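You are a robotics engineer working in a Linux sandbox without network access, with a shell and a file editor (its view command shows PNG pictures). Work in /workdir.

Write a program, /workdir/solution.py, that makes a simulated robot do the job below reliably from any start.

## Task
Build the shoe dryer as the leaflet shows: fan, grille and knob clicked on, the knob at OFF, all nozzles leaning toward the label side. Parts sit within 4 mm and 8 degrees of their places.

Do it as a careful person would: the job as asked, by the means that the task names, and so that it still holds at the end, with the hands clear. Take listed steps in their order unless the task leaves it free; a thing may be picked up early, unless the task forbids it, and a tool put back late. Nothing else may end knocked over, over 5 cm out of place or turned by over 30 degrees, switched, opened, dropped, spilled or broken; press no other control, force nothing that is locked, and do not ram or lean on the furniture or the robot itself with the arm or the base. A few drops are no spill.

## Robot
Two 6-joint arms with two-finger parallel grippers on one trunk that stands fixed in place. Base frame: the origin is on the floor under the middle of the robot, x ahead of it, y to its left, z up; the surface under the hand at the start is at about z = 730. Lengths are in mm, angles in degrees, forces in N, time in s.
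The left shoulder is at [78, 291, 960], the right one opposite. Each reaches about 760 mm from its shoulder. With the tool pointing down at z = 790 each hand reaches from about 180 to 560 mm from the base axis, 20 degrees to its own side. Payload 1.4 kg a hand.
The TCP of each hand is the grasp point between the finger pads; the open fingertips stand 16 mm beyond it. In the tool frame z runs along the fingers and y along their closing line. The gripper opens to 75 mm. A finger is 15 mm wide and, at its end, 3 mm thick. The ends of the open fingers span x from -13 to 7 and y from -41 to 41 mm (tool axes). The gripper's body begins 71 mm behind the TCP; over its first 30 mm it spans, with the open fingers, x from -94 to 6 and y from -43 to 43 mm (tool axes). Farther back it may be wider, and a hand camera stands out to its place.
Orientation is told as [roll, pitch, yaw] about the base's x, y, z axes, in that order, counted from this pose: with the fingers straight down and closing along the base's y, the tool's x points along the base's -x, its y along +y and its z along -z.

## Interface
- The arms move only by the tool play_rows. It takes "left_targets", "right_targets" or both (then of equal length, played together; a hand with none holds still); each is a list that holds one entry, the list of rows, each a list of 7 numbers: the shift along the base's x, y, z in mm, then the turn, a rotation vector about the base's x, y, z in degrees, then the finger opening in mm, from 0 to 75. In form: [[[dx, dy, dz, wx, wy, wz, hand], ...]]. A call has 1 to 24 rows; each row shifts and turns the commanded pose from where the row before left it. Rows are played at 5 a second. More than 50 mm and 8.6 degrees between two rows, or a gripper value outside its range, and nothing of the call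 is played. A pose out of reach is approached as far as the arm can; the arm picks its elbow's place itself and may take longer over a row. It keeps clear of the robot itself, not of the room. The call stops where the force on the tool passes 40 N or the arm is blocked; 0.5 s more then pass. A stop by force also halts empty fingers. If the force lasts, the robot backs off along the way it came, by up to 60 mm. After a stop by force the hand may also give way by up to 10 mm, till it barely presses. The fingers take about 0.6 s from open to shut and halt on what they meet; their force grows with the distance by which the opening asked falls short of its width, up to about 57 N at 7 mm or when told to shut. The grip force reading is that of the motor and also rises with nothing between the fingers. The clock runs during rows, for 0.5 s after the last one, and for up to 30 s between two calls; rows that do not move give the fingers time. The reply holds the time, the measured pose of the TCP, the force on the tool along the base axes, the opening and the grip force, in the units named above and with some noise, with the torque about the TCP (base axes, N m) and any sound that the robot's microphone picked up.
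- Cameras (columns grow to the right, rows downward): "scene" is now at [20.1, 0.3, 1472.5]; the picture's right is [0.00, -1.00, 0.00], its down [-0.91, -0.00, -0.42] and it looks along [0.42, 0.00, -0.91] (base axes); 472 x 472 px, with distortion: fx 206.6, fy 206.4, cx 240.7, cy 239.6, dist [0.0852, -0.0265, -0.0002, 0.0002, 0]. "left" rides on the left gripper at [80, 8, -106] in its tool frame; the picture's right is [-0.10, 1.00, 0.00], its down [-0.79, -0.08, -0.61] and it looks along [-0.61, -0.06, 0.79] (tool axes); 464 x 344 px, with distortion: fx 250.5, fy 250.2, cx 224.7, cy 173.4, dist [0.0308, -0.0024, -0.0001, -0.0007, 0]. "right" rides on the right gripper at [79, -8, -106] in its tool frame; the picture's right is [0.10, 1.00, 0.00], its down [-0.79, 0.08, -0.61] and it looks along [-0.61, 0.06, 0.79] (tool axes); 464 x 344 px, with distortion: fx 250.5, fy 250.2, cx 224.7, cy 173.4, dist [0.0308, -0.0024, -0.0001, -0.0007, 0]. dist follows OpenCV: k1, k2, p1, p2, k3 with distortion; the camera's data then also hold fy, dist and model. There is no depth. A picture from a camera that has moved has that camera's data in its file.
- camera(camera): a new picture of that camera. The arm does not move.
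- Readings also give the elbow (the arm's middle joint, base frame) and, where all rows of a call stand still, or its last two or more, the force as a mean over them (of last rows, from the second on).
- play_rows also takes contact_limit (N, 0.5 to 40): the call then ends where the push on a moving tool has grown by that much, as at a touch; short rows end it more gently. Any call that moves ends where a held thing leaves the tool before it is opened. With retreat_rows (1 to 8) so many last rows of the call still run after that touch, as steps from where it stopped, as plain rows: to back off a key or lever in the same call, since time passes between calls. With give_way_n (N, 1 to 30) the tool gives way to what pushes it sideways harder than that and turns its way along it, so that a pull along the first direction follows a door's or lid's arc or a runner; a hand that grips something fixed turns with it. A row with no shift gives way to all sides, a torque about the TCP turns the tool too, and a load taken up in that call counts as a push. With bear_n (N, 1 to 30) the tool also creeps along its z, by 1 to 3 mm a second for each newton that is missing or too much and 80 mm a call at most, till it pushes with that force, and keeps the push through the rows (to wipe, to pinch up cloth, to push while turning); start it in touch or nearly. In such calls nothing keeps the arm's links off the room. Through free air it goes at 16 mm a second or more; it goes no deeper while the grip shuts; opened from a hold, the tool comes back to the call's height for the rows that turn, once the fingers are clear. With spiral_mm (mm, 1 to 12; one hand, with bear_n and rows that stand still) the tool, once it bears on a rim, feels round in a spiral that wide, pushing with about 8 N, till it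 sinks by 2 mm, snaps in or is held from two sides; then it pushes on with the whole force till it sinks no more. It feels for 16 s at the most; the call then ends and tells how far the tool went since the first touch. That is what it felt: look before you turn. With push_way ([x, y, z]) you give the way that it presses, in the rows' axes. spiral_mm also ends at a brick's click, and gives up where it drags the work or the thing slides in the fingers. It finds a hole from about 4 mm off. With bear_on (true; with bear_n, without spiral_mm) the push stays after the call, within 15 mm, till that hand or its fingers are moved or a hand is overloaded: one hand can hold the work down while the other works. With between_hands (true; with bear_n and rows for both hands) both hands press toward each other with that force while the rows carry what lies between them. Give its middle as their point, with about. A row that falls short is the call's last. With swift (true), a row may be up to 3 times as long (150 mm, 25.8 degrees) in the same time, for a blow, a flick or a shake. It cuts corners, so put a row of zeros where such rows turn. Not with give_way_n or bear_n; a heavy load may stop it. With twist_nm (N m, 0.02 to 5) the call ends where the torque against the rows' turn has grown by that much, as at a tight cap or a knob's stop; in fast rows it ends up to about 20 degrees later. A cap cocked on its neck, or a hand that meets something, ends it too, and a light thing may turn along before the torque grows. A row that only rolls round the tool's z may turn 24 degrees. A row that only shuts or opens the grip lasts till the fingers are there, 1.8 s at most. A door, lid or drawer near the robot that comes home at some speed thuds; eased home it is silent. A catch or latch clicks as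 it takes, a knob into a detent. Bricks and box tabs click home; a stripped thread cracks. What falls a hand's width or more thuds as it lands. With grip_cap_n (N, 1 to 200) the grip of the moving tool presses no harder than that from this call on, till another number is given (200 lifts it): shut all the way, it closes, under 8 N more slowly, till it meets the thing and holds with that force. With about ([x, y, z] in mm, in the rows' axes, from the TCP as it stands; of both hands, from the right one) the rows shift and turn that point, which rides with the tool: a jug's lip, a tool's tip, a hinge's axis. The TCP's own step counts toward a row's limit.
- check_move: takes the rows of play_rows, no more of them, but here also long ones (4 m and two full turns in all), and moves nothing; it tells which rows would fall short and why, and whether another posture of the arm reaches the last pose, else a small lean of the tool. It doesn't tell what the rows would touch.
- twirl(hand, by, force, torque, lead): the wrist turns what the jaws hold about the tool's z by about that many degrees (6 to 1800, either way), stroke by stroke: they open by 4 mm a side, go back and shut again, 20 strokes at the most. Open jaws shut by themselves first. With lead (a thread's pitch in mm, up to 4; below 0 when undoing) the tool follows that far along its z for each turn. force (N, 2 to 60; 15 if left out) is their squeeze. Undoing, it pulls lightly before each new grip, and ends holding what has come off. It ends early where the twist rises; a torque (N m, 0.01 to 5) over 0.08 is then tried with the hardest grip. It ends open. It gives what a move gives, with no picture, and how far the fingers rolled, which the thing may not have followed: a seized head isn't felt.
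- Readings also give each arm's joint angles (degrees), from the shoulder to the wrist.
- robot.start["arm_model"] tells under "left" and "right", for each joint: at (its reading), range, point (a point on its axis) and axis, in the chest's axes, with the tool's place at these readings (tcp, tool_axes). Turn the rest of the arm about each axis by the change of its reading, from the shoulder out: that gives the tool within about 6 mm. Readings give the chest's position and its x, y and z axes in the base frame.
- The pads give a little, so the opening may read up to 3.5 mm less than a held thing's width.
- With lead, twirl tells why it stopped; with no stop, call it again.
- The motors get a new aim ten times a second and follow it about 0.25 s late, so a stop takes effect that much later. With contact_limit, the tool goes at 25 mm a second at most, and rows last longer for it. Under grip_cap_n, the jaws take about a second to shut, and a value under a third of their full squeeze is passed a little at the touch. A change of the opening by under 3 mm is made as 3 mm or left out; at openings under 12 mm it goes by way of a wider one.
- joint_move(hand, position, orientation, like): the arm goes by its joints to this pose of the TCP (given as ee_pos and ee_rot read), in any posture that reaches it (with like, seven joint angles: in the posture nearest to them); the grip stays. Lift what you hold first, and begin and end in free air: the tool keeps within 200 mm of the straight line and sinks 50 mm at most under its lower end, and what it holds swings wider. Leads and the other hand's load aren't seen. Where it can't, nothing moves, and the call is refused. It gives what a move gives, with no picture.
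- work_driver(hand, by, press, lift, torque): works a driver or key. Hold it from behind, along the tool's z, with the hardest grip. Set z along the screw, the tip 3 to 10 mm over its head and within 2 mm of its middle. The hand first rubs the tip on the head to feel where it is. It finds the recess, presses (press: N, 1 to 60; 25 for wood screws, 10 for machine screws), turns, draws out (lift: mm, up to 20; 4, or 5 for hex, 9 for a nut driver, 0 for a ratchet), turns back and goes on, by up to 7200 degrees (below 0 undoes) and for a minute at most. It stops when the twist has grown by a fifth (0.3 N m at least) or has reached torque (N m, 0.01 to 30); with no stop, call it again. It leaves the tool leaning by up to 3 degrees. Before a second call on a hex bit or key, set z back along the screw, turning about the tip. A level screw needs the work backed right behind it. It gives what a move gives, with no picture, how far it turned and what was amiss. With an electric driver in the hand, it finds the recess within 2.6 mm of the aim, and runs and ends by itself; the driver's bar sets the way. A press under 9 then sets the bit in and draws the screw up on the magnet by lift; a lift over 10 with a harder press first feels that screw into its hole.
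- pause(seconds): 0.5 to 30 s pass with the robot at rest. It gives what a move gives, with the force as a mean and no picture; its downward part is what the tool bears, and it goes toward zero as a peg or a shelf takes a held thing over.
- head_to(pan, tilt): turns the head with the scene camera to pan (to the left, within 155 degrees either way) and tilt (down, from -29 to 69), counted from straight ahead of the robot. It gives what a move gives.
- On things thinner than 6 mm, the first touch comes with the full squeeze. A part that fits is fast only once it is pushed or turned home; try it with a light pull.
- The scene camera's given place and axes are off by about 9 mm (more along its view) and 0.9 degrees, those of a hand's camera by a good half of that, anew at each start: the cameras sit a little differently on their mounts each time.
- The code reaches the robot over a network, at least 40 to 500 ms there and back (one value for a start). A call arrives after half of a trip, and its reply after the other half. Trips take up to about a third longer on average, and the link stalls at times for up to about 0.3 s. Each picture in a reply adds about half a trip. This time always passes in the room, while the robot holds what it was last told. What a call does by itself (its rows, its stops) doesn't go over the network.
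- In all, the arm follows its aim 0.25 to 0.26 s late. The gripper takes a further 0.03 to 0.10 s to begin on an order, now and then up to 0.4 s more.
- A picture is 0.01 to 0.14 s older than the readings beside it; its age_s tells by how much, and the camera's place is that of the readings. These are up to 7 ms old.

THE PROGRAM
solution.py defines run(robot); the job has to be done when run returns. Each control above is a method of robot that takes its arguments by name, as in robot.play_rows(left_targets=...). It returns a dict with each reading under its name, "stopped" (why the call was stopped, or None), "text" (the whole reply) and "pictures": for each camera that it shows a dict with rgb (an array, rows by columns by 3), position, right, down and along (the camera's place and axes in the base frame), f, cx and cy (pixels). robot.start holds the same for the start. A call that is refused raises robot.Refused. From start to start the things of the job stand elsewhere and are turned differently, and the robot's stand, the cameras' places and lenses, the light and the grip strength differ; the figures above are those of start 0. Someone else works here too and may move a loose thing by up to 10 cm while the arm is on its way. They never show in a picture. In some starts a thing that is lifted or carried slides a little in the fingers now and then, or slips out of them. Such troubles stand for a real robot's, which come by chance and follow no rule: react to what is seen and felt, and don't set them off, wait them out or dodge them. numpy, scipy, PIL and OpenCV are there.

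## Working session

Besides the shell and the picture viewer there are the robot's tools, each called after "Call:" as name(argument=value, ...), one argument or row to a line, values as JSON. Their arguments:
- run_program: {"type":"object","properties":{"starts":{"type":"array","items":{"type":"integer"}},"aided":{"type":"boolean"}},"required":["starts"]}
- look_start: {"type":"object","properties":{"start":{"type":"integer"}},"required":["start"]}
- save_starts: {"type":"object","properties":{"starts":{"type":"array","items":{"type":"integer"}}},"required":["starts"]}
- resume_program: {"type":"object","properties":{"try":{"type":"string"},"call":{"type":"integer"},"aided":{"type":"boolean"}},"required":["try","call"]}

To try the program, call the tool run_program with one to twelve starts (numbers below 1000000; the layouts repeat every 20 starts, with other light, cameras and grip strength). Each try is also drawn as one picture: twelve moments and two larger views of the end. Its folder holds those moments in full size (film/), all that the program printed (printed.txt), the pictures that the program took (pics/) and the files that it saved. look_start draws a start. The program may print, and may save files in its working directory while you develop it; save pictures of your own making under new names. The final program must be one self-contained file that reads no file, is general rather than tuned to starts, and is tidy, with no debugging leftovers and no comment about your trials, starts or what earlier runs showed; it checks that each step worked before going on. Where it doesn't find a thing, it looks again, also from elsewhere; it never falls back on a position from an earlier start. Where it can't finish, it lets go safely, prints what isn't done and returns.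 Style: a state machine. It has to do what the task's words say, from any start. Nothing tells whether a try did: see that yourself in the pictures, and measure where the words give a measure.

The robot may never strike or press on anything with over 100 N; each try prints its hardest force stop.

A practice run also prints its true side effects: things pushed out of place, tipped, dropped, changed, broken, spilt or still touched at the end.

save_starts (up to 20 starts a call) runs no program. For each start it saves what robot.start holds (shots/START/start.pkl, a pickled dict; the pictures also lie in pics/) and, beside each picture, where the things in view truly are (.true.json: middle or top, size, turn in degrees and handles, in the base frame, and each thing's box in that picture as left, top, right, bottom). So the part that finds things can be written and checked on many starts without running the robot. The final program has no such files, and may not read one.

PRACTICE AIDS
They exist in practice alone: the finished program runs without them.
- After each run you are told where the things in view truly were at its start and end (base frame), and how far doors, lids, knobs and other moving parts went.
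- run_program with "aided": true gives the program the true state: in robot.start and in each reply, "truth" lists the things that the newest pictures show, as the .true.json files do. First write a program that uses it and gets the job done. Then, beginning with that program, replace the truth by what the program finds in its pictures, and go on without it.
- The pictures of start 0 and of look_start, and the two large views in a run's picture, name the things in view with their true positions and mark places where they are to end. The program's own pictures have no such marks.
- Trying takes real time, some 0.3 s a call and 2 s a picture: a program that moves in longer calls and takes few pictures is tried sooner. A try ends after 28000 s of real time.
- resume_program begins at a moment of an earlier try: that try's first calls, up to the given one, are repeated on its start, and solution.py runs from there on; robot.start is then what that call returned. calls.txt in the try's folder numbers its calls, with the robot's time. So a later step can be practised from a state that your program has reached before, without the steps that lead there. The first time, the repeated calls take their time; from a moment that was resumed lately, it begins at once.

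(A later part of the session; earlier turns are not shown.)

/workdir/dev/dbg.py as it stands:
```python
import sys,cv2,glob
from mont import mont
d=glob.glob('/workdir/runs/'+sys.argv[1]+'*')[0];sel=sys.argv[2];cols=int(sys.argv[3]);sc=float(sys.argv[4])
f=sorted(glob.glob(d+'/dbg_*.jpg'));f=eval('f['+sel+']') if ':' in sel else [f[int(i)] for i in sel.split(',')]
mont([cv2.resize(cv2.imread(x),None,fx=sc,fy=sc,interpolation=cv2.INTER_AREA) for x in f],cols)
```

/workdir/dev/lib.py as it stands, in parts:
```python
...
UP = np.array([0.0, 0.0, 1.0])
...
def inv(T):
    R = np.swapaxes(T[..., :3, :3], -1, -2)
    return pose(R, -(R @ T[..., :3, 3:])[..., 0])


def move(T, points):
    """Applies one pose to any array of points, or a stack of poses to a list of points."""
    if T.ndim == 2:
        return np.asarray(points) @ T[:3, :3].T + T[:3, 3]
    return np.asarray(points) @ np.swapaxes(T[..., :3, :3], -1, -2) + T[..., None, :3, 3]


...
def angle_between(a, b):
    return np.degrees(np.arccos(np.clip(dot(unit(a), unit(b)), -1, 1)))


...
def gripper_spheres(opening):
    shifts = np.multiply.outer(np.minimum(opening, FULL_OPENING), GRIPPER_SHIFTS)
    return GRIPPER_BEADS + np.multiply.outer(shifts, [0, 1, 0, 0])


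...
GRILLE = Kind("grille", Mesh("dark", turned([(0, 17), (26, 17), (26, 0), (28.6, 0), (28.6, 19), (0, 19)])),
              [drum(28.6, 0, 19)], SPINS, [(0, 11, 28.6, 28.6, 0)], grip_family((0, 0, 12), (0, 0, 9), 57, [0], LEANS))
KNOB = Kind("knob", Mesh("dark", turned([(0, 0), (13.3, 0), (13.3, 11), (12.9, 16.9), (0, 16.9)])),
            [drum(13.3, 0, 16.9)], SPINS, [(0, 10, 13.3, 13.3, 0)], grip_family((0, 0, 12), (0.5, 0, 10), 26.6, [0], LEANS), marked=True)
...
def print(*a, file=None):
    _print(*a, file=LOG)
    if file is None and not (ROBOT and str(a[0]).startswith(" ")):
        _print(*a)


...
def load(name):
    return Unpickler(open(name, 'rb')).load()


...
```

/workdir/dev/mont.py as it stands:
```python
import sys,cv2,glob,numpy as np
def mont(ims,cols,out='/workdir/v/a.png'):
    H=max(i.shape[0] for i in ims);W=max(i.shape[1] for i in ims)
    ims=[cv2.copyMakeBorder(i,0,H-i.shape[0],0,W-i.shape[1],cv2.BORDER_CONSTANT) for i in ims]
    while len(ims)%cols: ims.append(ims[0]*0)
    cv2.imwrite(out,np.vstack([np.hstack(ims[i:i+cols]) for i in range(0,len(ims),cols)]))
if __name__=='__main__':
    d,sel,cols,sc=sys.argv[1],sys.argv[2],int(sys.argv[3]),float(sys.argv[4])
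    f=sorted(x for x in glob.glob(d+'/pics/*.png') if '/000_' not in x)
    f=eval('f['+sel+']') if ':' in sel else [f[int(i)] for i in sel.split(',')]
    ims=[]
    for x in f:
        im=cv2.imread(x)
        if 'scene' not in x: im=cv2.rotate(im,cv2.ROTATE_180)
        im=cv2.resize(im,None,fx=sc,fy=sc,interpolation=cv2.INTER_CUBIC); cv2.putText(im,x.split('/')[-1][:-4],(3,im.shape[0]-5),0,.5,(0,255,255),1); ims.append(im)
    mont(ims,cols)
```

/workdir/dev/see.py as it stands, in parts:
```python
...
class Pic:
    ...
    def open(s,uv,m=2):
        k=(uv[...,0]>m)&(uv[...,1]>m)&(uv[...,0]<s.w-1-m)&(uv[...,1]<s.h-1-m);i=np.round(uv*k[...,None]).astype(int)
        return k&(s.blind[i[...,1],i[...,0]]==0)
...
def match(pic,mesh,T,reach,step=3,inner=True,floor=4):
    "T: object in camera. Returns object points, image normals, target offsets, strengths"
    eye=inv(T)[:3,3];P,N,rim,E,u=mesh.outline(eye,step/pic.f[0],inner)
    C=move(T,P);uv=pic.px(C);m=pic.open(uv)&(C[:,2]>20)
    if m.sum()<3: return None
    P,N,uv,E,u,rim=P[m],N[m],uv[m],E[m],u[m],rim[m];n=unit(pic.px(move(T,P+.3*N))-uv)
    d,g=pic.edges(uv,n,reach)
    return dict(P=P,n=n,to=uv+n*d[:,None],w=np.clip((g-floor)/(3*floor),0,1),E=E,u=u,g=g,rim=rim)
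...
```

```bash
cd /workdir; L=runs/049_start40/log.txt; grep -n "^[0-9]* [A-Z]\|^[A-Z_]*:\|  try\|grille \[\|carry" $L | cut -c1-175 | sed -n '12,125p'
```

```text
168:277 CHOOSE 429.5
170:280 PICK 433.9
187:296 CARRY 453.2
188:   carry [(1.1, [('left', [453.0, 103.0, 801.0], 1), ('left', [453.0, 103.0, 801.0], 1)])]
189:296 INSERT 453.2
224:   try (0, 0) True [-0.3  1.3 -0.2] 5.0
234:333 CHECK 492.3
239:334 CHOOSE 492.3
240:   grille [(4.0, [('left', [270.0, -37.0, 737.0], 27), ('left', [453.0, 102.0, 801.0], 40)])]
241:337 PICK 496.9
263:359 CARRY 522.7
264:   carry [(3.0, [('left', [453.0, 102.0, 801.0], 39), ('left', [453.0, 102.0, 801.0], 39)])]
265:359 INSERT 522.7
307:   try (0, 1.8) False [ -9.6   1.9 -10. ] 29.0
339:   try (180, 1.8) False [ 1.7 -1.9  4.7] 5.0
380:   try (90, 1.8) False [-11.2   6.7 -10.8] 33.0
435:   try (270, 1.8) False [ -8.3   2.8 -10. ] 29.0
488:   try (0, 2.8) False [ -7.7   3.2 -10.8] 29.0
558:   try (180, 2.8) False [-8.3  3.  -9.7] 29.0
601:   try (45, 1.0) False [ -9.6   5.9 -10.8] 33.0
646:   try (225, 1.0) False [-0.6 -1.4  4.8] 5.0
662:INSERT: the grille does not go in
663:678 RECOVER 955.3
665:679 CARRY 955.3
666:   carry [(12.7, [('left', [455.0, 102.0, 801.0], 40), ('left', [455.0, 102.0, 801.0], 40)])]
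667:679 INSERT 955.3
696:   try (0, 1.8) False [-2.   0.6  3.9] 5.0
739:   try (180, 1.8) False [-7.8  5.  -9.3] 33.0
773:   try (90, 1.8) False [-2.6  0.8  4. ] 5.0
804:   try (270, 1.8) False [ 0.3 -0.5  4. ] 5.0
842:   try (0, 2.8) False [-0.7 -0.4  3.6] 5.0
873:   try (180, 2.8) False [-1.8  2.5  2.6] 5.0
917:   try (45, 1.0) False [0.2 0.5 3.3] 5.0
960:   try (225, 1.0) False [1.8 0.3 3.9] 5.0
976:INSERT: the grille does not go in
977:928 RECOVER 1265.6
979:929 CARRY 1265.6
980:   carry [(21.7, [('left', [456.0, 101.0, 801.0], 40), ('left', [456.0, 101.0, 801.0], 40)]), (21.7, [('left', [456.0, 101.0, 801.0], 40), ('left', [456.0, 101.0, 801.0], 
981:929 INSERT 1265.6
1032:   try (0, 1.8) False [-8.2  4.5 -9.7] 33.0
1093:   try (180, 1.8) False [ -6.8   2.5 -10. ] 33.0
1134:   try (90, 1.8) False [-8.7  5.3 -9.2] 33.0
1186:   try (270, 1.8) False [ 0.6 -1.8  2.4] 5.0
1224:   try (0, 2.8) False [-6.6  6.1 -9.6] 33.0
1274:   try (180, 2.8) False [-11.6   2.3  -9.3] 33.0
1324:   try (45, 1.0) False [-0.8  1.5  4. ] 5.0
1388:   try (225, 1.0) False [-8.6  2.5 -9.6] 33.0
1408:INSERT: the grille does not go in
1409:1272 RECOVER 1712.5
1411:1273 CARRY 1712.5
1412:   carry [(32.2, [('left', [457.0, 102.0, 800.0], 39), ('left', [457.0, 102.0, 800.0], 39)]), (32.2, [('left', [457.0, 102.0, 800.0], 39), ('left', [457.0, 102.0, 800.0],
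1413:1273 INSERT 1712.5
1441:   try (0, 1.8) False [-1.7  2.1  5. ] 5.0
1494:   try (180, 1.8) False [-5.7 -0.6 -8.7] 33.0
1537:   try (90, 1.8) False [-1.4 -0.2  4. ] 5.0
1570:   try (270, 1.8) False [ 1.2 -0.6  2.5] 5.0
1619:   try (0, 2.8) False [0.  2.3 2.6] 5.0
1658:   try (180, 2.8) False [-5.  -2.  -8.3] 33.0
1692:   try (45, 1.0) False [-0.5  1.5  3.7] 5.0
1731:   try (225, 1.0) False [-4.4 -2.5 -8.4] 33.0
1752:INSERT: the grille does not go in
1753:1548 RECOVER 2051.8
1755:1549 CARRY 2051.8
1756:   carry [(41.5, [('left', [458.0, 102.0, 800.0], 39), ('left', [458.0, 102.0, 800.0], 39)]), (41.5, [('left', [458.0, 102.0, 800.0], 39), ('left', [458.0, 102.0, 800.0],
1757:1549 INSERT 2051.8
1792:   try (0, 1.8) False [ 0.1 -3.   6.2] 5.0
1823:   try (180, 1.8) False [1.4 0.4 3.9] 5.0
1860:   try (90, 1.8) False [0.4 2.5 3.8] 5.0
1896:   try (270, 1.8) False [-2.8 -0.7  4. ] 5.0
1938:   try (0, 2.8) False [ 3.1 -1.8  6.3] 5.0
1985:   try (180, 2.8) False [0.5 1.5 6.2] 5.0
2021:   try (45, 1.0) False [-0.3  0.4  3.4] 5.0
2034:INSERT: the part has shifted too far in the fingers
2035:1762 RECOVER 2304.7
2037:1763 CARRY 2304.7
2038:   carry [None, None]
2057:CARRY: there is no way on with the grille in this grip
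2058:1785 RECOVER 2333.6
2059:1785 FIND 2333.6
2062:    grille [0.88] [341. 219. 750.]
2063:1802 CHOOSE 2361.4
2065:1803 PICK 2361.4
2086:1820 CARRY 2383.5
2087:   carry [(0.6, [('left', [454.0, 25.0, 800.0], 9), ('left', [454.0, 25.0, 800.0], 9)])]
2088:1820 INSERT 2383.5
2133:   try (0, 0) True [-0.3 -0.8 -4. ] 17.0
2146:1869 CHECK 2439.4
2152:1870 CHOOSE 2439.4
2153:   grille [(1.1, [('left', [341.0, 219.0, 740.0], 0), ('left', [458.0, 100.0, 800.0], 0)])]
2154:1873 PICK 2444.5
2173:1891 CARRY 2463.2
2174:   carry [(0.4, [('left', [458.0, 100.0, 800.0], 1), ('left', [458.0, 100.0, 800.0], 1)])]
2175:1891 INSERT 2463.2
2211:   try (180, 1.8) True [-3.3  2.2 -4.4] 25.0
2224:1932 CHECK 2512.1
2227:   seated grille [-0.   0.1 -0.2] [ 0.1  0.  -0. ]
2228:   seated grille [-0.   0.1 -0.2] [ 0.1  0.  -0. ]
2229:1933 CHOOSE 2512.1
2231:1936 PICK 2516.7
2250:1954 CARRY 2537.7
2251:   carry [(0.1, [('left', [542.0, 123.0, 784.0], 20), ('left', [542.0, 123.0, 784.0], 20)])]
2252:1954 INSERT 2537.7
2285:   try (0, 0) True [-2.  -0.6 -1.5] 11.0
2296:1992 CHECK 2581.6
2301:1993 CHOOSE 2581.6
2310:2002 PICK 2592.0
2330:2021 CARRY 2612.7
2331:   carry [(2.5, [('right', [541.0, 13.0, 784.0], 60), ('right', [541.0, 13.0, 784.0], 60)])]
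2332:2021 INSERT 2612.7
2375:   try (0, 0) True [-4.6 -1.2 -3.4] 11.0
2385:2066 CHECK 2671.3
2390:2067 CHOOSE 2671.3
2392:2070 PICK 2676.7
2415:2092 CARRY 2699.7
```

```bash
cd /workdir; L=runs/049_start40/log.txt; sed -n '241,385p' $L | grep -v "creep\|servo\|seen" | grep -v "order [0-9.-]* \[0 0 0\]" | cut -c1-120; cat > dev/t79.py <<'EOF'
import lib,glob,sys,re
from lib import *
for f in sorted(glob.glob('/workdir/runs/04[4579]_start*/log.txt')):
    L=open(f).read().split('\n');d=f[:-7]
    for i,l in enumerate(L):
        m=re.match(r'(\d+) INSERT',l)
        if not m: continue
        try: job=lib.load(d+'state%s.pkl'%m[1])
        except Exception as e: continue
        arm=job.busy_arm
        if not arm or job.seat.kind not in (GRILLE,KNOB): continue
        tool=inv(arm.held.T);s=gripper_spheres(arm.width)
        low=(move(tool,s[:,:3])[:,2]-s[:,3]).min()
        k=i+1;tries=[]
        while k<len(L) and not re.match(r'\d+ [A-Z]',L[k]):
            t=re.search(r'try .*(True|False) \[.*\] (\S+)',L[k])
            if t: tries.append(t[1][0]+str(int(float(t[2]))))
            k+=1
        print(d.split('/')[3][:11].ljust(11),job.seat.kind.name,'lean',round(float(angle_between(-tool[:3,2],UP))*np.sign(tool[2,0])),'low',round(low,1),' '.join(tries))
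EOF
cd dev; python3 t79.py | sort -k2,2 -k6,6n
```

```text
337 PICK 496.9
    refit grille True 75 0.75 [-1.9 -1.6  0.4 -0.1 -0.9  0.4] -0.08
    shot 018 grille
    refit grille True 91 0.63 [ 0.6  0.6 -0.1 -0.5 -0.8 -0.2] -0.02
    shot 019 grille
    before [-0.7  0.1  1.   0.   0.2 -0.1]
    width 56.4 57 [-1.4  0.4  0.9  0.1  0.3 -0.1]
    hold [(54, 82), (55, 82)] [-1.8  0.1 -1.7  0.6 -1.  -0.3] -0.15
359 CARRY 522.7
   carry [(3.0, [('left', [453.0, 102.0, 801.0], 39), ('left', [453.0, 102.0, 801.0], 39)])]
359 INSERT 522.7
    hold [(58, 81), (58, 81)] [ 0.1  0.   0.3 -0.1  0.8  0.1] -0.26
    base [(True, 'base', 228, 0.75, 4.77, 3.45)]
    shot 020 hover
    shot 021 hover
    shot 022 hover
    shot 023 hover
      order 4.9 [-2.6  1.5 -2. ] [-1.2 -0.2  2.6] [-1.4  0.7  2.3] 
      order 2.6 [-3.5  2.  -3. ] [-0.9  1.8  2.3] [ 3.4 -1.   4.9] 
      order 2.3 [-2.2  1.3 -3. ] [-0.9 -1.3  1.8] [ 2.  -0.4  5. ] 
      order 1.8 [ 0.  0. -5.] [-0.6 -1.4  1.8] [-1.7  0.   7.4] 
      order 1.8 [ 0.  0. -9.] [-1.7 -1.8  0.9] [-1.9  0.1 11.4] 
      order 0.9 [  0.   0. -13.] [-3.  -0.4 -0.4] [-1.9  1.1 13.6] 
      order -0.4 [  0.   0. -17.] [-3.8 -0.1 -1.5] [-0.5  0.  18.6] 
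      order -1.5 [  0.   0. -21.] [-7.1  1.6 -5. ] [-2.3  0.7 22.6] 
      order -5.0 [  0.   0. -25.] [-8.9  1.8 -9. ] [-2.3  1.8 25.9] 
      order -9.0 [  0.   0. -29.] [ -9.6   1.9 -10. ] [-4.5  2.3 33.1] 
   try (0, 1.8) False [ -9.6   1.9 -10. ] 29.0
      order -10.0 [ -0.  -0. -22.] [-8.6  0.7 -8.5] [-5.2  2.9 28.6] 
      order -8.5 [ -0.  -0. -15.] [-3.1 -1.8 -1.3] [-4.7  1.6 22.6] 
      order -7.0 [-0. -0. -8.] [-1.3 -2.4  0.6] [-5.3  1.4 13.8] 
      order -5.5 [-0. -0. -1.] [ 0.8 -2.1  2.2] [-4.4  2.4  6. ] 
    hold [(49, 81), (50, 81)] [-0.   0.1  0.1  0.  -0.1  0. ] -0.13
    base [(True, 'base', 251, 0.76, 0.33, 2.12)]
    shot 024 hover
    shot 025 hover
      order 8.8 [ 2.6 -1.5 -2. ] [ 4.7 -2.5  9.7] [-1.5  2.1  2.7] 
      order 9.7 [ 3.5 -2.  -3. ] [ 4.6 -2.7  9.7] [-2.6  1.9  0.9] 
      order 9.7 [ 2.2 -1.2 -3. ] [ 2.8 -2.5  6.4] [-1.6  1.1 -0.1] 
      order 6.4 [ 0.  0. -5.] [ 1.7 -1.9  4.7] [-1.3  1.1  4.5] 
   try (180, 1.8) False [ 1.7 -1.9  4.7] 5.0
      order 4.7 [-0. -0. -1.] [ 2.8 -1.6  5.5] [-0.8  0.1  1.8] 
    hold [(53, 81), (53, 82)] [-0.1  0.   0.  -0.1  0.1  0.1] -0.2
    base [(True, 'base', 249, 0.77, 0.43, 1.98)]
    shot 026 hover
    shot 027 hover
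    shot 028 hover
      order 6.1 [-1.5 -2.6 -2. ] [-1.2 -3.2  6.6] [1.9 2.2 2.2] 
      order 6.6 [-2.  -3.5 -3. ] [-1.6 -3.5  6.4] [2.3 1.8 0.4] 
      order 6.4 [-1.3 -2.2 -3. ] [-2.2  0.4  3.4] [1.1 2.4 0.9] 
      order 3.4 [ 0.  0. -5.] [-1.6  3.3  2.1] [0.2 0.  3.8] 
      order 2.1 [ 0.  0. -9.] [-2.7  2.9  0.8] [-2.2 -0.6  8.6] 
      order 0.8 [  0.   0. -13.] [-3.8  3.9 -0.5] [-2.   0.6 14. ] 
      order -0.5 [  0.   0. -17.] [-4.6  4.6 -1.5] [ 0.1 -0.1 17.8] 
      order -1.5 [  0.   0. -21.] [-7.1  6.  -3.9] [-0.9  0.8 21.5] 
      order -3.9 [  0.   0. -25.] [-9.5  6.5 -8.6] [ 0.1  0.9 26. ] 
      order -8.6 [  0.   0. -29.] [-10.3   6.5  -9.9] [-4.8  2.3 31.1] 
      order -9.9 [  0.   0. -33.] [-11.2   6.7 -10.8] [-3.4  2.3 37. ] 
   try (90, 1.8) False [-11.2   6.7 -10.8] 33.0
      order -10.8 [ -0.   -0.  -26.6] [-9.5  6.7 -9.4] [-5.7  1.9 31.8] 
      order -9.4 [ -0.   -0.  -20.2] [-8.5  6.1 -8.3] [-5.2  2.4 26.1] 
      order -8.3 [ -0.   -0.  -13.8] [-4.   2.6 -1.3] [-6.5  3.9 19.7] 
      order -6.8 [-0.  -0.  -7.4] [-2.   1.9  0.7] [-3.6  3.  14.1] 
      order -5.3 [-0. -0. -1.] [-0.7  1.6  2. ] [-5.   2.6  6.2] 
049_start40 grille lean -39 low -1.3 F29 F5 F33 F29 F29 F29 F33 F5
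049_start40 grille lean -40 low -0.9 F5 F33 F5 F5 F5 F5 F5 F5
049_start40 grille lean -39 low -0.8 F5 F5 F5 F5 F5 F5 F5
049_start40 grille lean -39 low -0.7 F5 F33 F5 F5 F5 F33 F5 F33
049_start40 grille lean -40 low -0.7 F33 F33 F33 F5 F33 F33 F5 F33
049_start76 grille lean 31 low 1.5 F33 F33 T33
047_start45 grille lean -19 low 1.9 T17
044_start37 grille lean 0 low 2.0 T17
047_start56 grille lean 30 low 2.7 T21
045_start39 grille lean -1 low 3.3 T29
045_start25 grille lean -19 low 3.8 T21
045_start35 grille lean 1 low 4.2 T21
044_start30 grille lean 1 low 4.3 T21
047_start24 grille lean -1 low 4.3 T17
049_start43 grille lean -20 low 4.4 T25
044_start33 grille lean 1 low 4.5 T17
044_start31 grille lean 1 low 4.8 F5 T21
049_start41 grille lean 10 low 4.8 T25
044_start22 grille lean 0 low 5.0 F5 T17
049_start40 grille lean 1 low 5.0 T25
045_start34 grille lean 1 low 5.2 T21
049_start48 grille lean -1 low 5.4 T17
045_start38 grille lean 0 low 5.5 T13
047_start47 grille lean 0 low 5.5 T17
047_start29 grille lean 0 low 5.6 T21
045_start32 grille lean 1 low 5.7 T17
049_start42 grille lean 1 low 5.7 T17
044_start26 grille lean -2 low 5.9 T21
044_start26 grille lean 0 low 5.9 
047_start38 grille lean 0 low 6.8 T25
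045_start32 knob lean 44 low -7.6 T17
049_start42 knob lean 1 low 1.3 T21
044_start37 knob lean -22 low 3.4 T17
049_start43 knob lean -22 low 3.5 T17
049_start48 knob lean -31 low 3.6 T17
049_start41 knob lean -9 low 4.2 T21
045_start25 knob lean -19 low 4.4 T17
047_start45 knob lean -19 low 4.4 T21
049_start40 knob lean -9 low 4.4 T17
044_start31 knob lean 1 low 5.2 T21
047_start38 knob lean 1 low 5.2 T21
044_start22 knob lean 0 low 5.4 T17
045_start39 knob lean 1 low 5.4 T17
047_start47 knob lean -9 low 5.4 F5 T21
044_start30 knob lean 2 low 5.9 T17
047_start56 knob lean 1 low 5.9 F5 T17
045_start34 knob lean 1 low 6.3 T17
045_start38 knob lean 1 low 6.4 T17
044_start33 knob lean 1 low 6.5 T21
047_start24 knob lean 1 low 7.3 T21
047_start29 knob lean 1 low 7.5 F5 T17
045_start35 knob lean 0 low 7.9 T25
044_start26 knob lean 1 low 8.3 T17
```

```bash
cd /workdir; L=runs/049_start42/log.txt; grep -n "^[0-9]* \(PICK\|INSERT\|PUT_DOWN\|FIND\)\|^[A-Z_]*:\|  try\|seated\|^   [a-z ]* \[" $L | grep -v "refit\|hold\|base \[\|servo\|targets\|before\|carry" | cut -c1-130 | awk '{printf "%s | ", $0}' | sed 's/  */ /g' | cut -c1-7000; echo; echo; L=runs/049_start48/log.txt; grep -n "filter\|^[A-Z_]*:\|seated" $L | cut -c1-140 | head -30
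```

```text
2:65 FIND 109.9 | 4: long tube [0.82] [564. 344. 795.] | 5: long tube [0.83] [ 327. -441. 749.] | 6: short tube [0.84] [449. 339. 777.] | 7: short tube [0.9] [ 600. -187. 744.] | 8: grille [0.82] [240. 24. 749.] | 9: fan [0.51, 0.13, 0.19, 0.15] [218. 106. 749.] | 10: knob [0.92] [281. -54. 748.] | 12: large nozzle [0.94] [420. 434. 780.] | 13: large nozzle [0.89] [ 479. -250. 780.] | 14: small nozzle [0.87] [301. 315. 771.] | 15: small nozzle [0.85] [ 406. -183. 771.] | 16: filter [0.86] [ 266. -123. 748.] | 17:138 FIND 259.0 | 19: fan [0.39, 0.09] [220. 107. 753.] | 20:197 FIND 383.1 | 22: fan [0.53, 0.14, 0.14] [218. 108. 753.] | 24: fan [(1.4, [('right', [214.0, 108.0, 739.0], 25), ('right', [477.0, 44.0, 769.0], 20)])] | 25:264 PICK 502.6 | 41:PICK: the fan is not where it was | 43:282 FIND 535.5 | 46: fan [0.51, 0.18, 0.22, 0.2] [213. 108. 752.] | 47:311 FIND 595.4 | 50: fan [0.6, 0.22, 0.22] [213. 108. 751.] | 52: fan [(14.5, [('left', [220.0, 108.0, 739.0], 2), ('left', [302.0, 123.0, 740.0], 30), ('right', [302.0, 123.0, 740.0], 25), | 53:391 PICK 729.4 | 70:407 PUT_DOWN 759.3 | 94: fan [(1.2, [('right', [301.0, 124.0, 740.0], 26), ('right', [477.0, 44.0, 769.0], 25)])] | 95:434 PICK 797.4 | 116:452 INSERT 820.9 | 151: try (0, 0) True [-2.7 -1.5 -5.4] 17.0 | 165: filter [(1.3, [('left', [266.0, -123.0, 740.0], 10), ('left', [478.0, 44.0, 800.0], 10)])] | 166:496 PICK 885.1 | 190:517 INSERT 912.1 | 227: try (0, 0) True [-1.1 0.4 1.4] 5.0 | 241: seated filter [0.7 0.8 1.5] [ 0.1 -0.6 -0. ] | 242: seated filter [0.7 0.8 1.5] [ 0.1 -0.6 -0. ] | 244: knob [(1.6, [('left', [281.0, -54.0, 740.0], 0), ('left', [505.0, 115.0, 800.0], 0)])] | 245:563 PICK 970.2 | 248:PICK: the knob is not where it was | 250:567 FIND 978.8 | 253: knob [0.84] [343. -93. 748.] |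 256: knob [(1.9, [('left', [343.0, -93.0, 740.0], 3), ('left', [505.0, 115.0, 800.0], 0)])] | 257:597 PICK 1026.3 | 284:618 INSERT 1059.9 | 328: try (0, 0) True [-3.1 1.5 -3.7] 21.0 | 344: seated knob [-0. 0.1 -0.2] [-0. -0.4 2.2] | 345: seated knob [-0. 0.1 -0.2] [-0. -0.4 2.2] | 347: grille [(1.5, [('left', [240.0, 24.0, 740.0], 0), ('left', [478.0, 44.0, 800.0], 0)])] | 348:668 PICK 1128.0 | 368:685 INSERT 1148.9 | 412: try (0, 1.8) True [-2.5 -2. -2.9] 17.0 | 427: seated grille [-0.1 0. -0.3] [-0.6 -0. -0. ] | 428: seated grille [-0.1 0. -0.3] [-0.6 -0. -0. ] | 430: short tube [(0.6, [('left', [449.0, 339.0, 740.0], 10), ('left', [523.0, 176.0, 784.0], 10)])] | 431:737 PICK 1218.3 | 451:754 INSERT 1239.3 | 493: try (0, 0) True [-1. -1.2 -0.4] 11.0 | 507: seated short tube [-0.1 0.2 0.5] [ 0.2 -0.3 1. ] | 508: seated short tube [-0.1 0.2 0.5] [ 0.2 -0.3 1. ] | 510: back out [ 1. 2. 6. 10. 15. 19. 24. 29. 34. 39. 44. 49. 53.] 3 | 514: short tube [(11.4, [('right', [563.0, -182.0, 743.0], 31), ('right', [260.0, -297.0, 740.0], 60), ('right', [260.0, -297.0, | 515:806 PICK 1303.5 | 539:827 PUT_DOWN 1335.0 | 563: short tube [(0.1, [('right', [261.0, -296.0, 740.0], 10), ('right', [457.0, -29.0, 784.0], 10)])] | 564:854 PICK 1381.3 | 585:872 INSERT 1401.8 | 627: try (0, 0) True [-1.2 -0. -1.8] 11.0 | 642: seated short tube [-0.9 -0.9 -0.1] [0.1 1.3 0.5] | 643: seated short tube [-0.9 -0.9 -0.1] [0.1 1.3 0.5] | 645: long tube [(1.2, [('left', [564.0, 343.0, 730.0], 20), ('left', [426.0, 152.0, 784.0], 20)])] | 646:918 PICK 1458.6 | 670:939 INSERT 1486.0 | 728: try (0, 0) True [-3. 0.5 -0.7] 11.0 | 742: seated long tube [0.3 1.7 0.8] [-0.4 0. -0.4] | 743: seated long tube [0.3 1.7 0.8] [-0.4 0. -0.4] | 745: back out [ 2. 2. 3. 5. 7. 9. 12. 16. 20. 23. 27. 31. 35.] 6 | 751: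 long tube [(5.3, [('right', [324.0, -506.0, 750.0], 9), ('right', [392.0, 47.0, 784.0], 80)])] | 752:1007 PICK 1574.8 | 773:1025 INSERT 1595.8 | 805: try (0, 0) False [-4.1 -0.9 2. ] 18.0 | 849: try (1.7, 0) True [-4. -0.3 1.6] 18.0 | 865:CHECK: the long tube has not stayed in its seat | 867:1107 FIND 1735.1 | 870: long tube [0.19, 0.08, 0.13, 0.18] [366. 18. 817.] | 871:1131 FIND 1782.4 | 874: long tube [0.14, 0.1, 0.41, 0.08] [356. 38. 857.] | 875:1187 FIND 1887.5 | 878: long tube [0.14, 0.15, 0.16, 0.11] [475. 108. 817.] | 880:1247 FIND 2010.6 | 883: long tube [0.13, 0.14, 0.08, 0.09] [486. 125. 817.] | 884:1265 FIND 2047.6 | 887: long tube [0.14, 0.06, 0.1, 0.2] [352. 34. 866.] | 888:1339 FIND 2198.0 | 891: long tube [0.09, 0.1, 0.17, 0.0] [471. 149. 865.] | 893:1401 FIND 2319.2 | 896: long tube [0.97] [310. 112. 757.] | 898: long tube [(5.1, [('left', [318.0, 177.0, 757.0], 30), ('left', [392.0, 47.0, 784.0], 60)])] | 899:1417 PICK 2349.7 | 921:1436 INSERT 2375.0 | 952: try (0, 0) True [-2.6 0.8 -5.5] 11.0 | 965: seated long tube [-0.1 -0.1 -0.2] [-0.3 -0. 0.2] | 966: seated long tube [-0.1 -0.1 -0.2] [-0.3 -0. 0.2] | 968: small nozzle [(8.2, [('left', [304.0, 325.0, 740.0], 10), ('left', [522.0, 177.0, 845.0], 10)])] | 969:1474 PICK 2429.9 | 991:1493 PUT_DOWN 2453.4 | 1024: small nozzle [(0.3, [('left', [278.0, -53.0, 740.0], 21), ('left', [522.0, 176.0, 845.0], 20)])] | 1025:1529 PICK 2505.5 | 1048:1549 INSERT 2529.6 | 1091: try (0, 0) True [-1.9 -1.5 -2.3] 11.0 | 1105: seated small nozzle [-0.2 -0.3 -0.6] [-0.2 -0.2 0. ] | 1106: seated small nozzle [-0.2 -0.3 -0.6] [-0.2 -0.2 0. ] | 1108: small nozzle [(8.0, [('right', [409.0, -174.0, 740.0], 10), ('right', [279.0, -52.0, 740.0], 10), ('left', [279.0, -52.0, | 1109:1595 PICK 2589.8 | 1131:1614 PUT_DOWN 2614.0 |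 1163: small nozzle [(0.6, [('left', [281.0, -50.0, 740.0], 30), ('left', [457.0, -29.0, 845.0], 30)])] | 1164:1649 PICK 2662.8 | 1190:1672 INSERT 2691.0 | 1246: try (0, 0) True [-0.6 -1.1 -2.6] 11.0 | 1261: seated small nozzle [-0.8 -1.7 -0.6] [-1.1 -0.5 0.3] | 1262: seated small nozzle [-0.8 -1.7 -0.6] [-1.1 -0.5 0.3] | 1264: large nozzle [(8.3, [('left', [436.0, 430.0, 740.0], 10), ('left', [256.0, 450.0, 740.0], 10), ('left', [256.0, 450.0, 740 | 1265:1726 PICK 2758.1 | 1291:1749 PUT_DOWN 2785.3 | 1320: large nozzle [(0.6, [('left', [258.0, 451.0, 740.0], 10), ('left', [425.0, 152.0, 900.0], 10)])] | 1321:1781 PICK 2831.2 | 1340:1797 INSERT 2850.3 | 1382: try (0, 0) True [ 2.4 -1. -2.5] 11.0 | 1396: seated large nozzle [ 0.4 0.7 -0.4] [ 0.4 -0.4 0.1] | 1397: seated large nozzle [ 0.4 0.7 -0.4] [ 0.4 -0.4 0.1] | 1399: large nozzle [(1.3, [('right', [463.0, -244.0, 740.0], 40), ('right', [392.0, 47.0, 900.0], 40)])] | 1400:1842 PICK 2905.8 | 1424:1863 INSERT 2929.9 | 1453: try (0, 0) True [-1.8 -0.7 -3.5] 11.0 | 1466: seated large nozzle [-0.5 -0.9 -0.6] [-1.1 0.2 -0.6] | 1467: seated large nozzle [-0.5 -0.9 -0.6] [-1.1 0.2 -0.6] | 


16:    filter [0.89] [336. 105. 748.]
96:INSERT: the base is not where it was
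218:   filter [(1.3, [('right', [336.0, 105.0, 740.0], 0), ('right', [511.0, -123.0, 800.0], 0)])]
220:    refit filter True 66 1.0 [ 0.5 -1.2  0.6  0.3 -0.2  0.5] 0.04
221:    shot 013 filter
229:    refit filter True 79 0.97 [ 0.1 -0.6  0.3 -0.3 -0.4  0. ] 0.09
230:    shot 014 filter
271:    refit filter True 66 0.89 [-0.7 -0.2  1.9 -0.9 -0.3  0.2] 0.06
272:    shot 017 filter
273:   seated filter [ 0.3 -0.3  1.8] [-0.6 -0.4 -0. ]
274:   seated filter [ 0.3 -0.3  1.8] [-0.6 -0.4 -0. ]
403:   seated knob [ 0.4  0.2 -0.1] [-0.9  0.4 -1.6]
404:   seated knob [ 0.4  0.2 -0.1] [-0.9  0.4 -1.6]
500:   seated grille [-0.2  0.2 -0.5] [ 0.4 -0.9  0. ]
501:   seated grille [-0.2  0.2 -0.5] [ 0.4 -0.9  0. ]
585:   seated short tube [ 0.5  0.3 -0. ] [-0.4  0.8  0.1]
586:   seated short tube [ 0.5  0.3 -0. ] [-0.4  0.8  0.1]
665:   seated long tube [ 2.5 -0.1 -0.3] [-0.   0.8  0.4]
666:   seated long tube [ 2.5 -0.1 -0.3] [-0.   0.8  0.4]
741:   seated long tube [-0.4 -0.8  0.1] [-0.6  0.1 -0.5]
742:   seated long tube [-0.4 -0.8  0.1] [-0.6  0.1 -0.5]
829:   seated short tube [-0.2  0.8 -0.3] [ 0.3  0.4 -0.2]
830:   seated short tube [-0.2  0.8 -0.3] [ 0.3  0.4 -0.2]
957:   seated small nozzle [ 2.   0.8 -0.4] [0.3 0.  0.3]
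958:   seated small nozzle [ 2.   0.8 -0.4] [0.3 0.  0.3]
1033:   seated small nozzle [-0.3 -0.7 -0.1] [-1.6  1.4  0.9]
1034:   seated small nozzle [-0.3 -0.7 -0.1] [-1.6  1.4  0.9]
1173:   seated large nozzle [ 2.2  0.2 -0.8] [-0.3  0.   2.2]
1174:   seated large nozzle [ 2.2  0.2 -0.8] [-0.3  0.   2.2]
1238:PICK: the large nozzle is not where it was
```

```bash
cd /workdir; L=runs/049_start42/log.txt; sed -n '751,897p' $L | grep -v "creep" | cut -c1-150 | grep -v "order [0-9.-]* \[0 0 0\]" | head -90
```

```text
   long tube [(5.3, [('right', [324.0, -506.0, 750.0], 9), ('right', [392.0, 47.0, 784.0], 80)])]
1007 PICK 1574.8
    refit long tube True 123 1.0 [-0.2  0.5  1.  -0.3 -7.3 -0.1] 0.4
    shot 057 long tube
    refit long tube True 145 0.98 [ 1.1  1.8 -0.   0.1 -0.4  0.2] 0.29
    shot 058 long tube
    before [ 0.4 -0.1 -1.7 -0.3 -0.2  0.1]
    width 39.4 40.8 [-0.7  0.5 -1.5 -0.4  0.   0.1]
    hold [(83, 84)] [-0.2 -0.1 -1.3  1.2 -0.4  0.2] 0.0
1025 CARRY 1595.8
   carry [(0.3, [('right', [392.0, 47.0, 784.0], 79), ('right', [392.0, 47.0, 784.0], 79)])]
1025 INSERT 1595.8
    hold [(84, 85)] [-0.7 -0.1  0.   0.3  0.2  0. ] -0.48
    base None
    seen 0 0.0 [0. 0. 0. 0. 0. 0.]
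    shot 059 hover
    seen 25 0.79 [ 0.1 -0.4 -0.5 -0.3 -0.   0. ]
    shot 060 hover
    servo [-0.4 -0.1 18.4]
      order 12.7 [ 0.  0. -3.] [-0.6  1.3 11.9] [-0.3  0.3  1.4] 
      order 11.9 [ 0.  0. -5.] [-0.6  1.8 11.1] [-0.2 -0.6  4.4] 
      order 11.1 [ 0.   0.  -1.5] [ 0.1  1.3 12.5] [0.  0.  0.8] 
      order 12.5 [ 0.   0.  -1.5] [ 0.2  1.3 12.6] [-0.7  1.7  0.2] 
      order 12.6 [ 0.   0.  -1.5] [ 0.   1.  12.7] [0.  1.2 0.9] 
      order 12.7 [ 0.   0.  -1.5] [ 0.3 -0.  12.6] [-0.4  1.2  0.3] 
      order 12.6 [ 0.  0. -5.] [-0.6 -0.7 11. ] [-0.7  0.5  3.3] 
      order 11.0 [ 0.   0.  -1.5] [-0.5 -0.4 12.3] [-0.2 -0.9  2.3] 
      order 12.3 [ 0.   0.  -1.5] [-0.4 -0.5 12.4] [-0.4 -0.4  1.1] 
      order 12.4 [ 0.   0.  -1.5] [-0.2 -0.4 12.3] [-2.7 -1.3  1.2] 
      stir 1.0 [ 0.9 -1.3 12. ] [-1.7  0.6  1.8]
      order 12.0 [ 0.  0. -5.] [ 0.2 -0.6 10.9] [-0.2  0.7  5.4] 
      order 10.9 [ 0.  0. -8.] [-0.4 -0.4  9.6] [-0.1  0.   7. ] 
      order 9.6 [  0.   0. -11.] [-1.5 -0.5  7.2] [-1.4 -0.8 11.3] 
      order 7.2 [  0.   0. -14.] [-2.2 -0.1  5.5] [-2.2 -1.3 14.5] 
      order 5.5 [  0.   0. -18.] [-4.1 -0.9  2. ] [-2.4 -1.1 17.6] 
   try (0, 0) False [-4.1 -0.9  2. ] 18.0
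      order 2.0 [ -0.   -0.  -12.3] [-2.9 -0.7  5.8] [-2.6  0.1 14.1] 
      order 3.5 [-0.  -0.  -6.7] [-1.1 -0.5  9.8] [-2.3 -1.1  6. ] 
      order 5.0 [-0. -0. -1.] [ 0.4 -0.5 12.4] [-0.1 -1.5  2.4] 
    hold [(83, 86)] [-0.2 -0.   0.2  0.4  0.1  0. ] -0.56
    base None
    seen 24 0.83 [ 0.   0.1 -0.1 -0.2  0.1  0. ]
    shot 061 hover
    seen 25 0.82 [-0.  -0.4 -0.7 -0.4 -0.1 -0.1]
    shot 062 hover
    servo [ 0.4  0.3 20.8]
      order 13.3 [ 0.  0. -3.] [-0.   2.4 12.2] [0.6 0.5 3.4] 
      order 12.2 [ 0.  0. -5.] [ 0.   2.2 11.3] [0.9 0.6 4.5] 
      order 11.3 [ 0.   0.  -1.5] [ 0.1  1.6 12.9] [ 0.2 -1.7  0.9] 
      order 12.9 [ 0.   0.  -1.5] [ 0.5  1.  12.8] [1.  2.3 1.5] 
      order 12.8 [ 0.   0.  -1.5] [ 0.1  0.9 12.9] [0.9 1.3 0.1] 
      order 12.9 [ 0.   0.  -1.5] [ 0.1 -0.1 12.9] [-0.1  1.5  0.7] 
      order 12.9 [ 0.  0. -5.] [-1.9 -0.  11.5] [0.3 0.5 2.1] 
      order 11.5 [ 0.   0.  -1.5] [-0.2 -0.9 12.5] [-0.5  0.2  2.8] 
      order 12.5 [ 0.   0.  -1.5] [-0.3 -0.7 12.6] [ 0.1 -0.6  2. ] 
      order 12.6 [ 0.   0.  -1.5] [-0.3 -0.4 12.7] [-0.8 -1.6  0.7] 
      stir 1.0 [ 1.  -1.1 12. ] [-0.5  0.8  4.2]
      order 12.0 [ 0.  0. -5.] [-0.3  0.5 11.3] [0.5 0.8 5.5] 
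      order 11.3 [ 0.   0.  -1.5] [ 0.7 -0.3 12.6] [0.6 0.3 0.3] 
      order 12.6 [ 0.   0.  -1.5] [ 0.2  0.4 12.8] [0.5 0.4 0.7] 
      stir 1.4 [ 1.1 -1.  12.1] [-0.4 -1.   2.2]
      order 12.1 [ 0.  0. -5.] [-0.7  0.3 11. ] [0.9 0.7 4.9] 
      order 11.0 [ 0.  0. -7.] [-0.3  0.1  9.9] [-1.4  1.2  7.5] 
      order 9.9 [ 0.  0. -8.] [-0.7 -0.1  9.4] [-1.5  0.6  7.5] 
      order 9.4 [  0.   0. -11.] [-1.6 -0.   6.8] [-0.6  0.7  9.2] 
      order 6.8 [  0.   0. -14.] [-2.7  0.3  5.2] [-1.2 -0.6 14.8] 
      order 5.2 [  0.   0. -18.] [-4.  -0.3  1.6] [-1.3 -0.6 16.9] 
   try (1.7, 0) True [-4.  -0.3  1.6] 18.0
      order 1.6 [ -0.   -0.  -12.3] [-2.6  0.   5.7] [-2.5 -0.7 14.6] 
      order 3.1 [-0.  -0.  -6.7] [-0.2  0.5  9.5] [-1.2 -0.6  8.6] 
      order 4.6 [-0. -0. -1.] [ 0.4  1.2 12.2] [ 0.4 -0.7  2.5] 
1103 CHECK 1729.6
    refit long tube False 121 0.4 [-0.4  0.6  0.5 -0.5 -0.3  0. ] 0.01
    shot 063 long tube
    refit long tube False 87 0.12 [-9.9 11.1 -1.6 -3.7 -2.4 -2. ] -0.09
    shot 064 long tube
CHECK: the long tube has not stayed in its seat
1107 RECOVER 1735.1
1107 FIND 1735.1
  targets [[392, 47, 849], [480, 140, 812], [545, 160, 812]]
    in seat long tube 0.11 [ 2.   2.6  0.7  2.  -0.4  3.4]
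    long tube [0.19, 0.08, 0.13, 0.18] [366.  18. 817.]
1131 FIND 1782.4
  targets [[475, 125, 812], [370, 15, 812], [600, -329, 750], [463, 472, 750], [603, 291, 750], [603, 471, 750], [293, 293, 750], [293, 473, 750]]
    in seat long tube 0.15 [ 3.5  2.3 -0.6  0.4 -1.3  0.3]
    long tube [0.14, 0.1, 0.41, 0.08] [356.  38. 857.]
1187 FIND 1887.5
  targets [[475, 125, 812], [370, 15, 812], [603, 471, 750], [462, 292, 750], [602, 291, 750], [291, -147, 750], [600, -329, 750], [460, -328, 750]]
    in seat long tube 0.11 [-1.6  2.5  0.7  2.2  1.9  6. ]
    long tube [0.14, 0.15, 0.16, 0.11] [475. 108. 817.]
```

```bash
cd /workdir; python3 dev/dbg.py 049_start42 57,60,62,63 2 0.9
```

```text
(no output)
```

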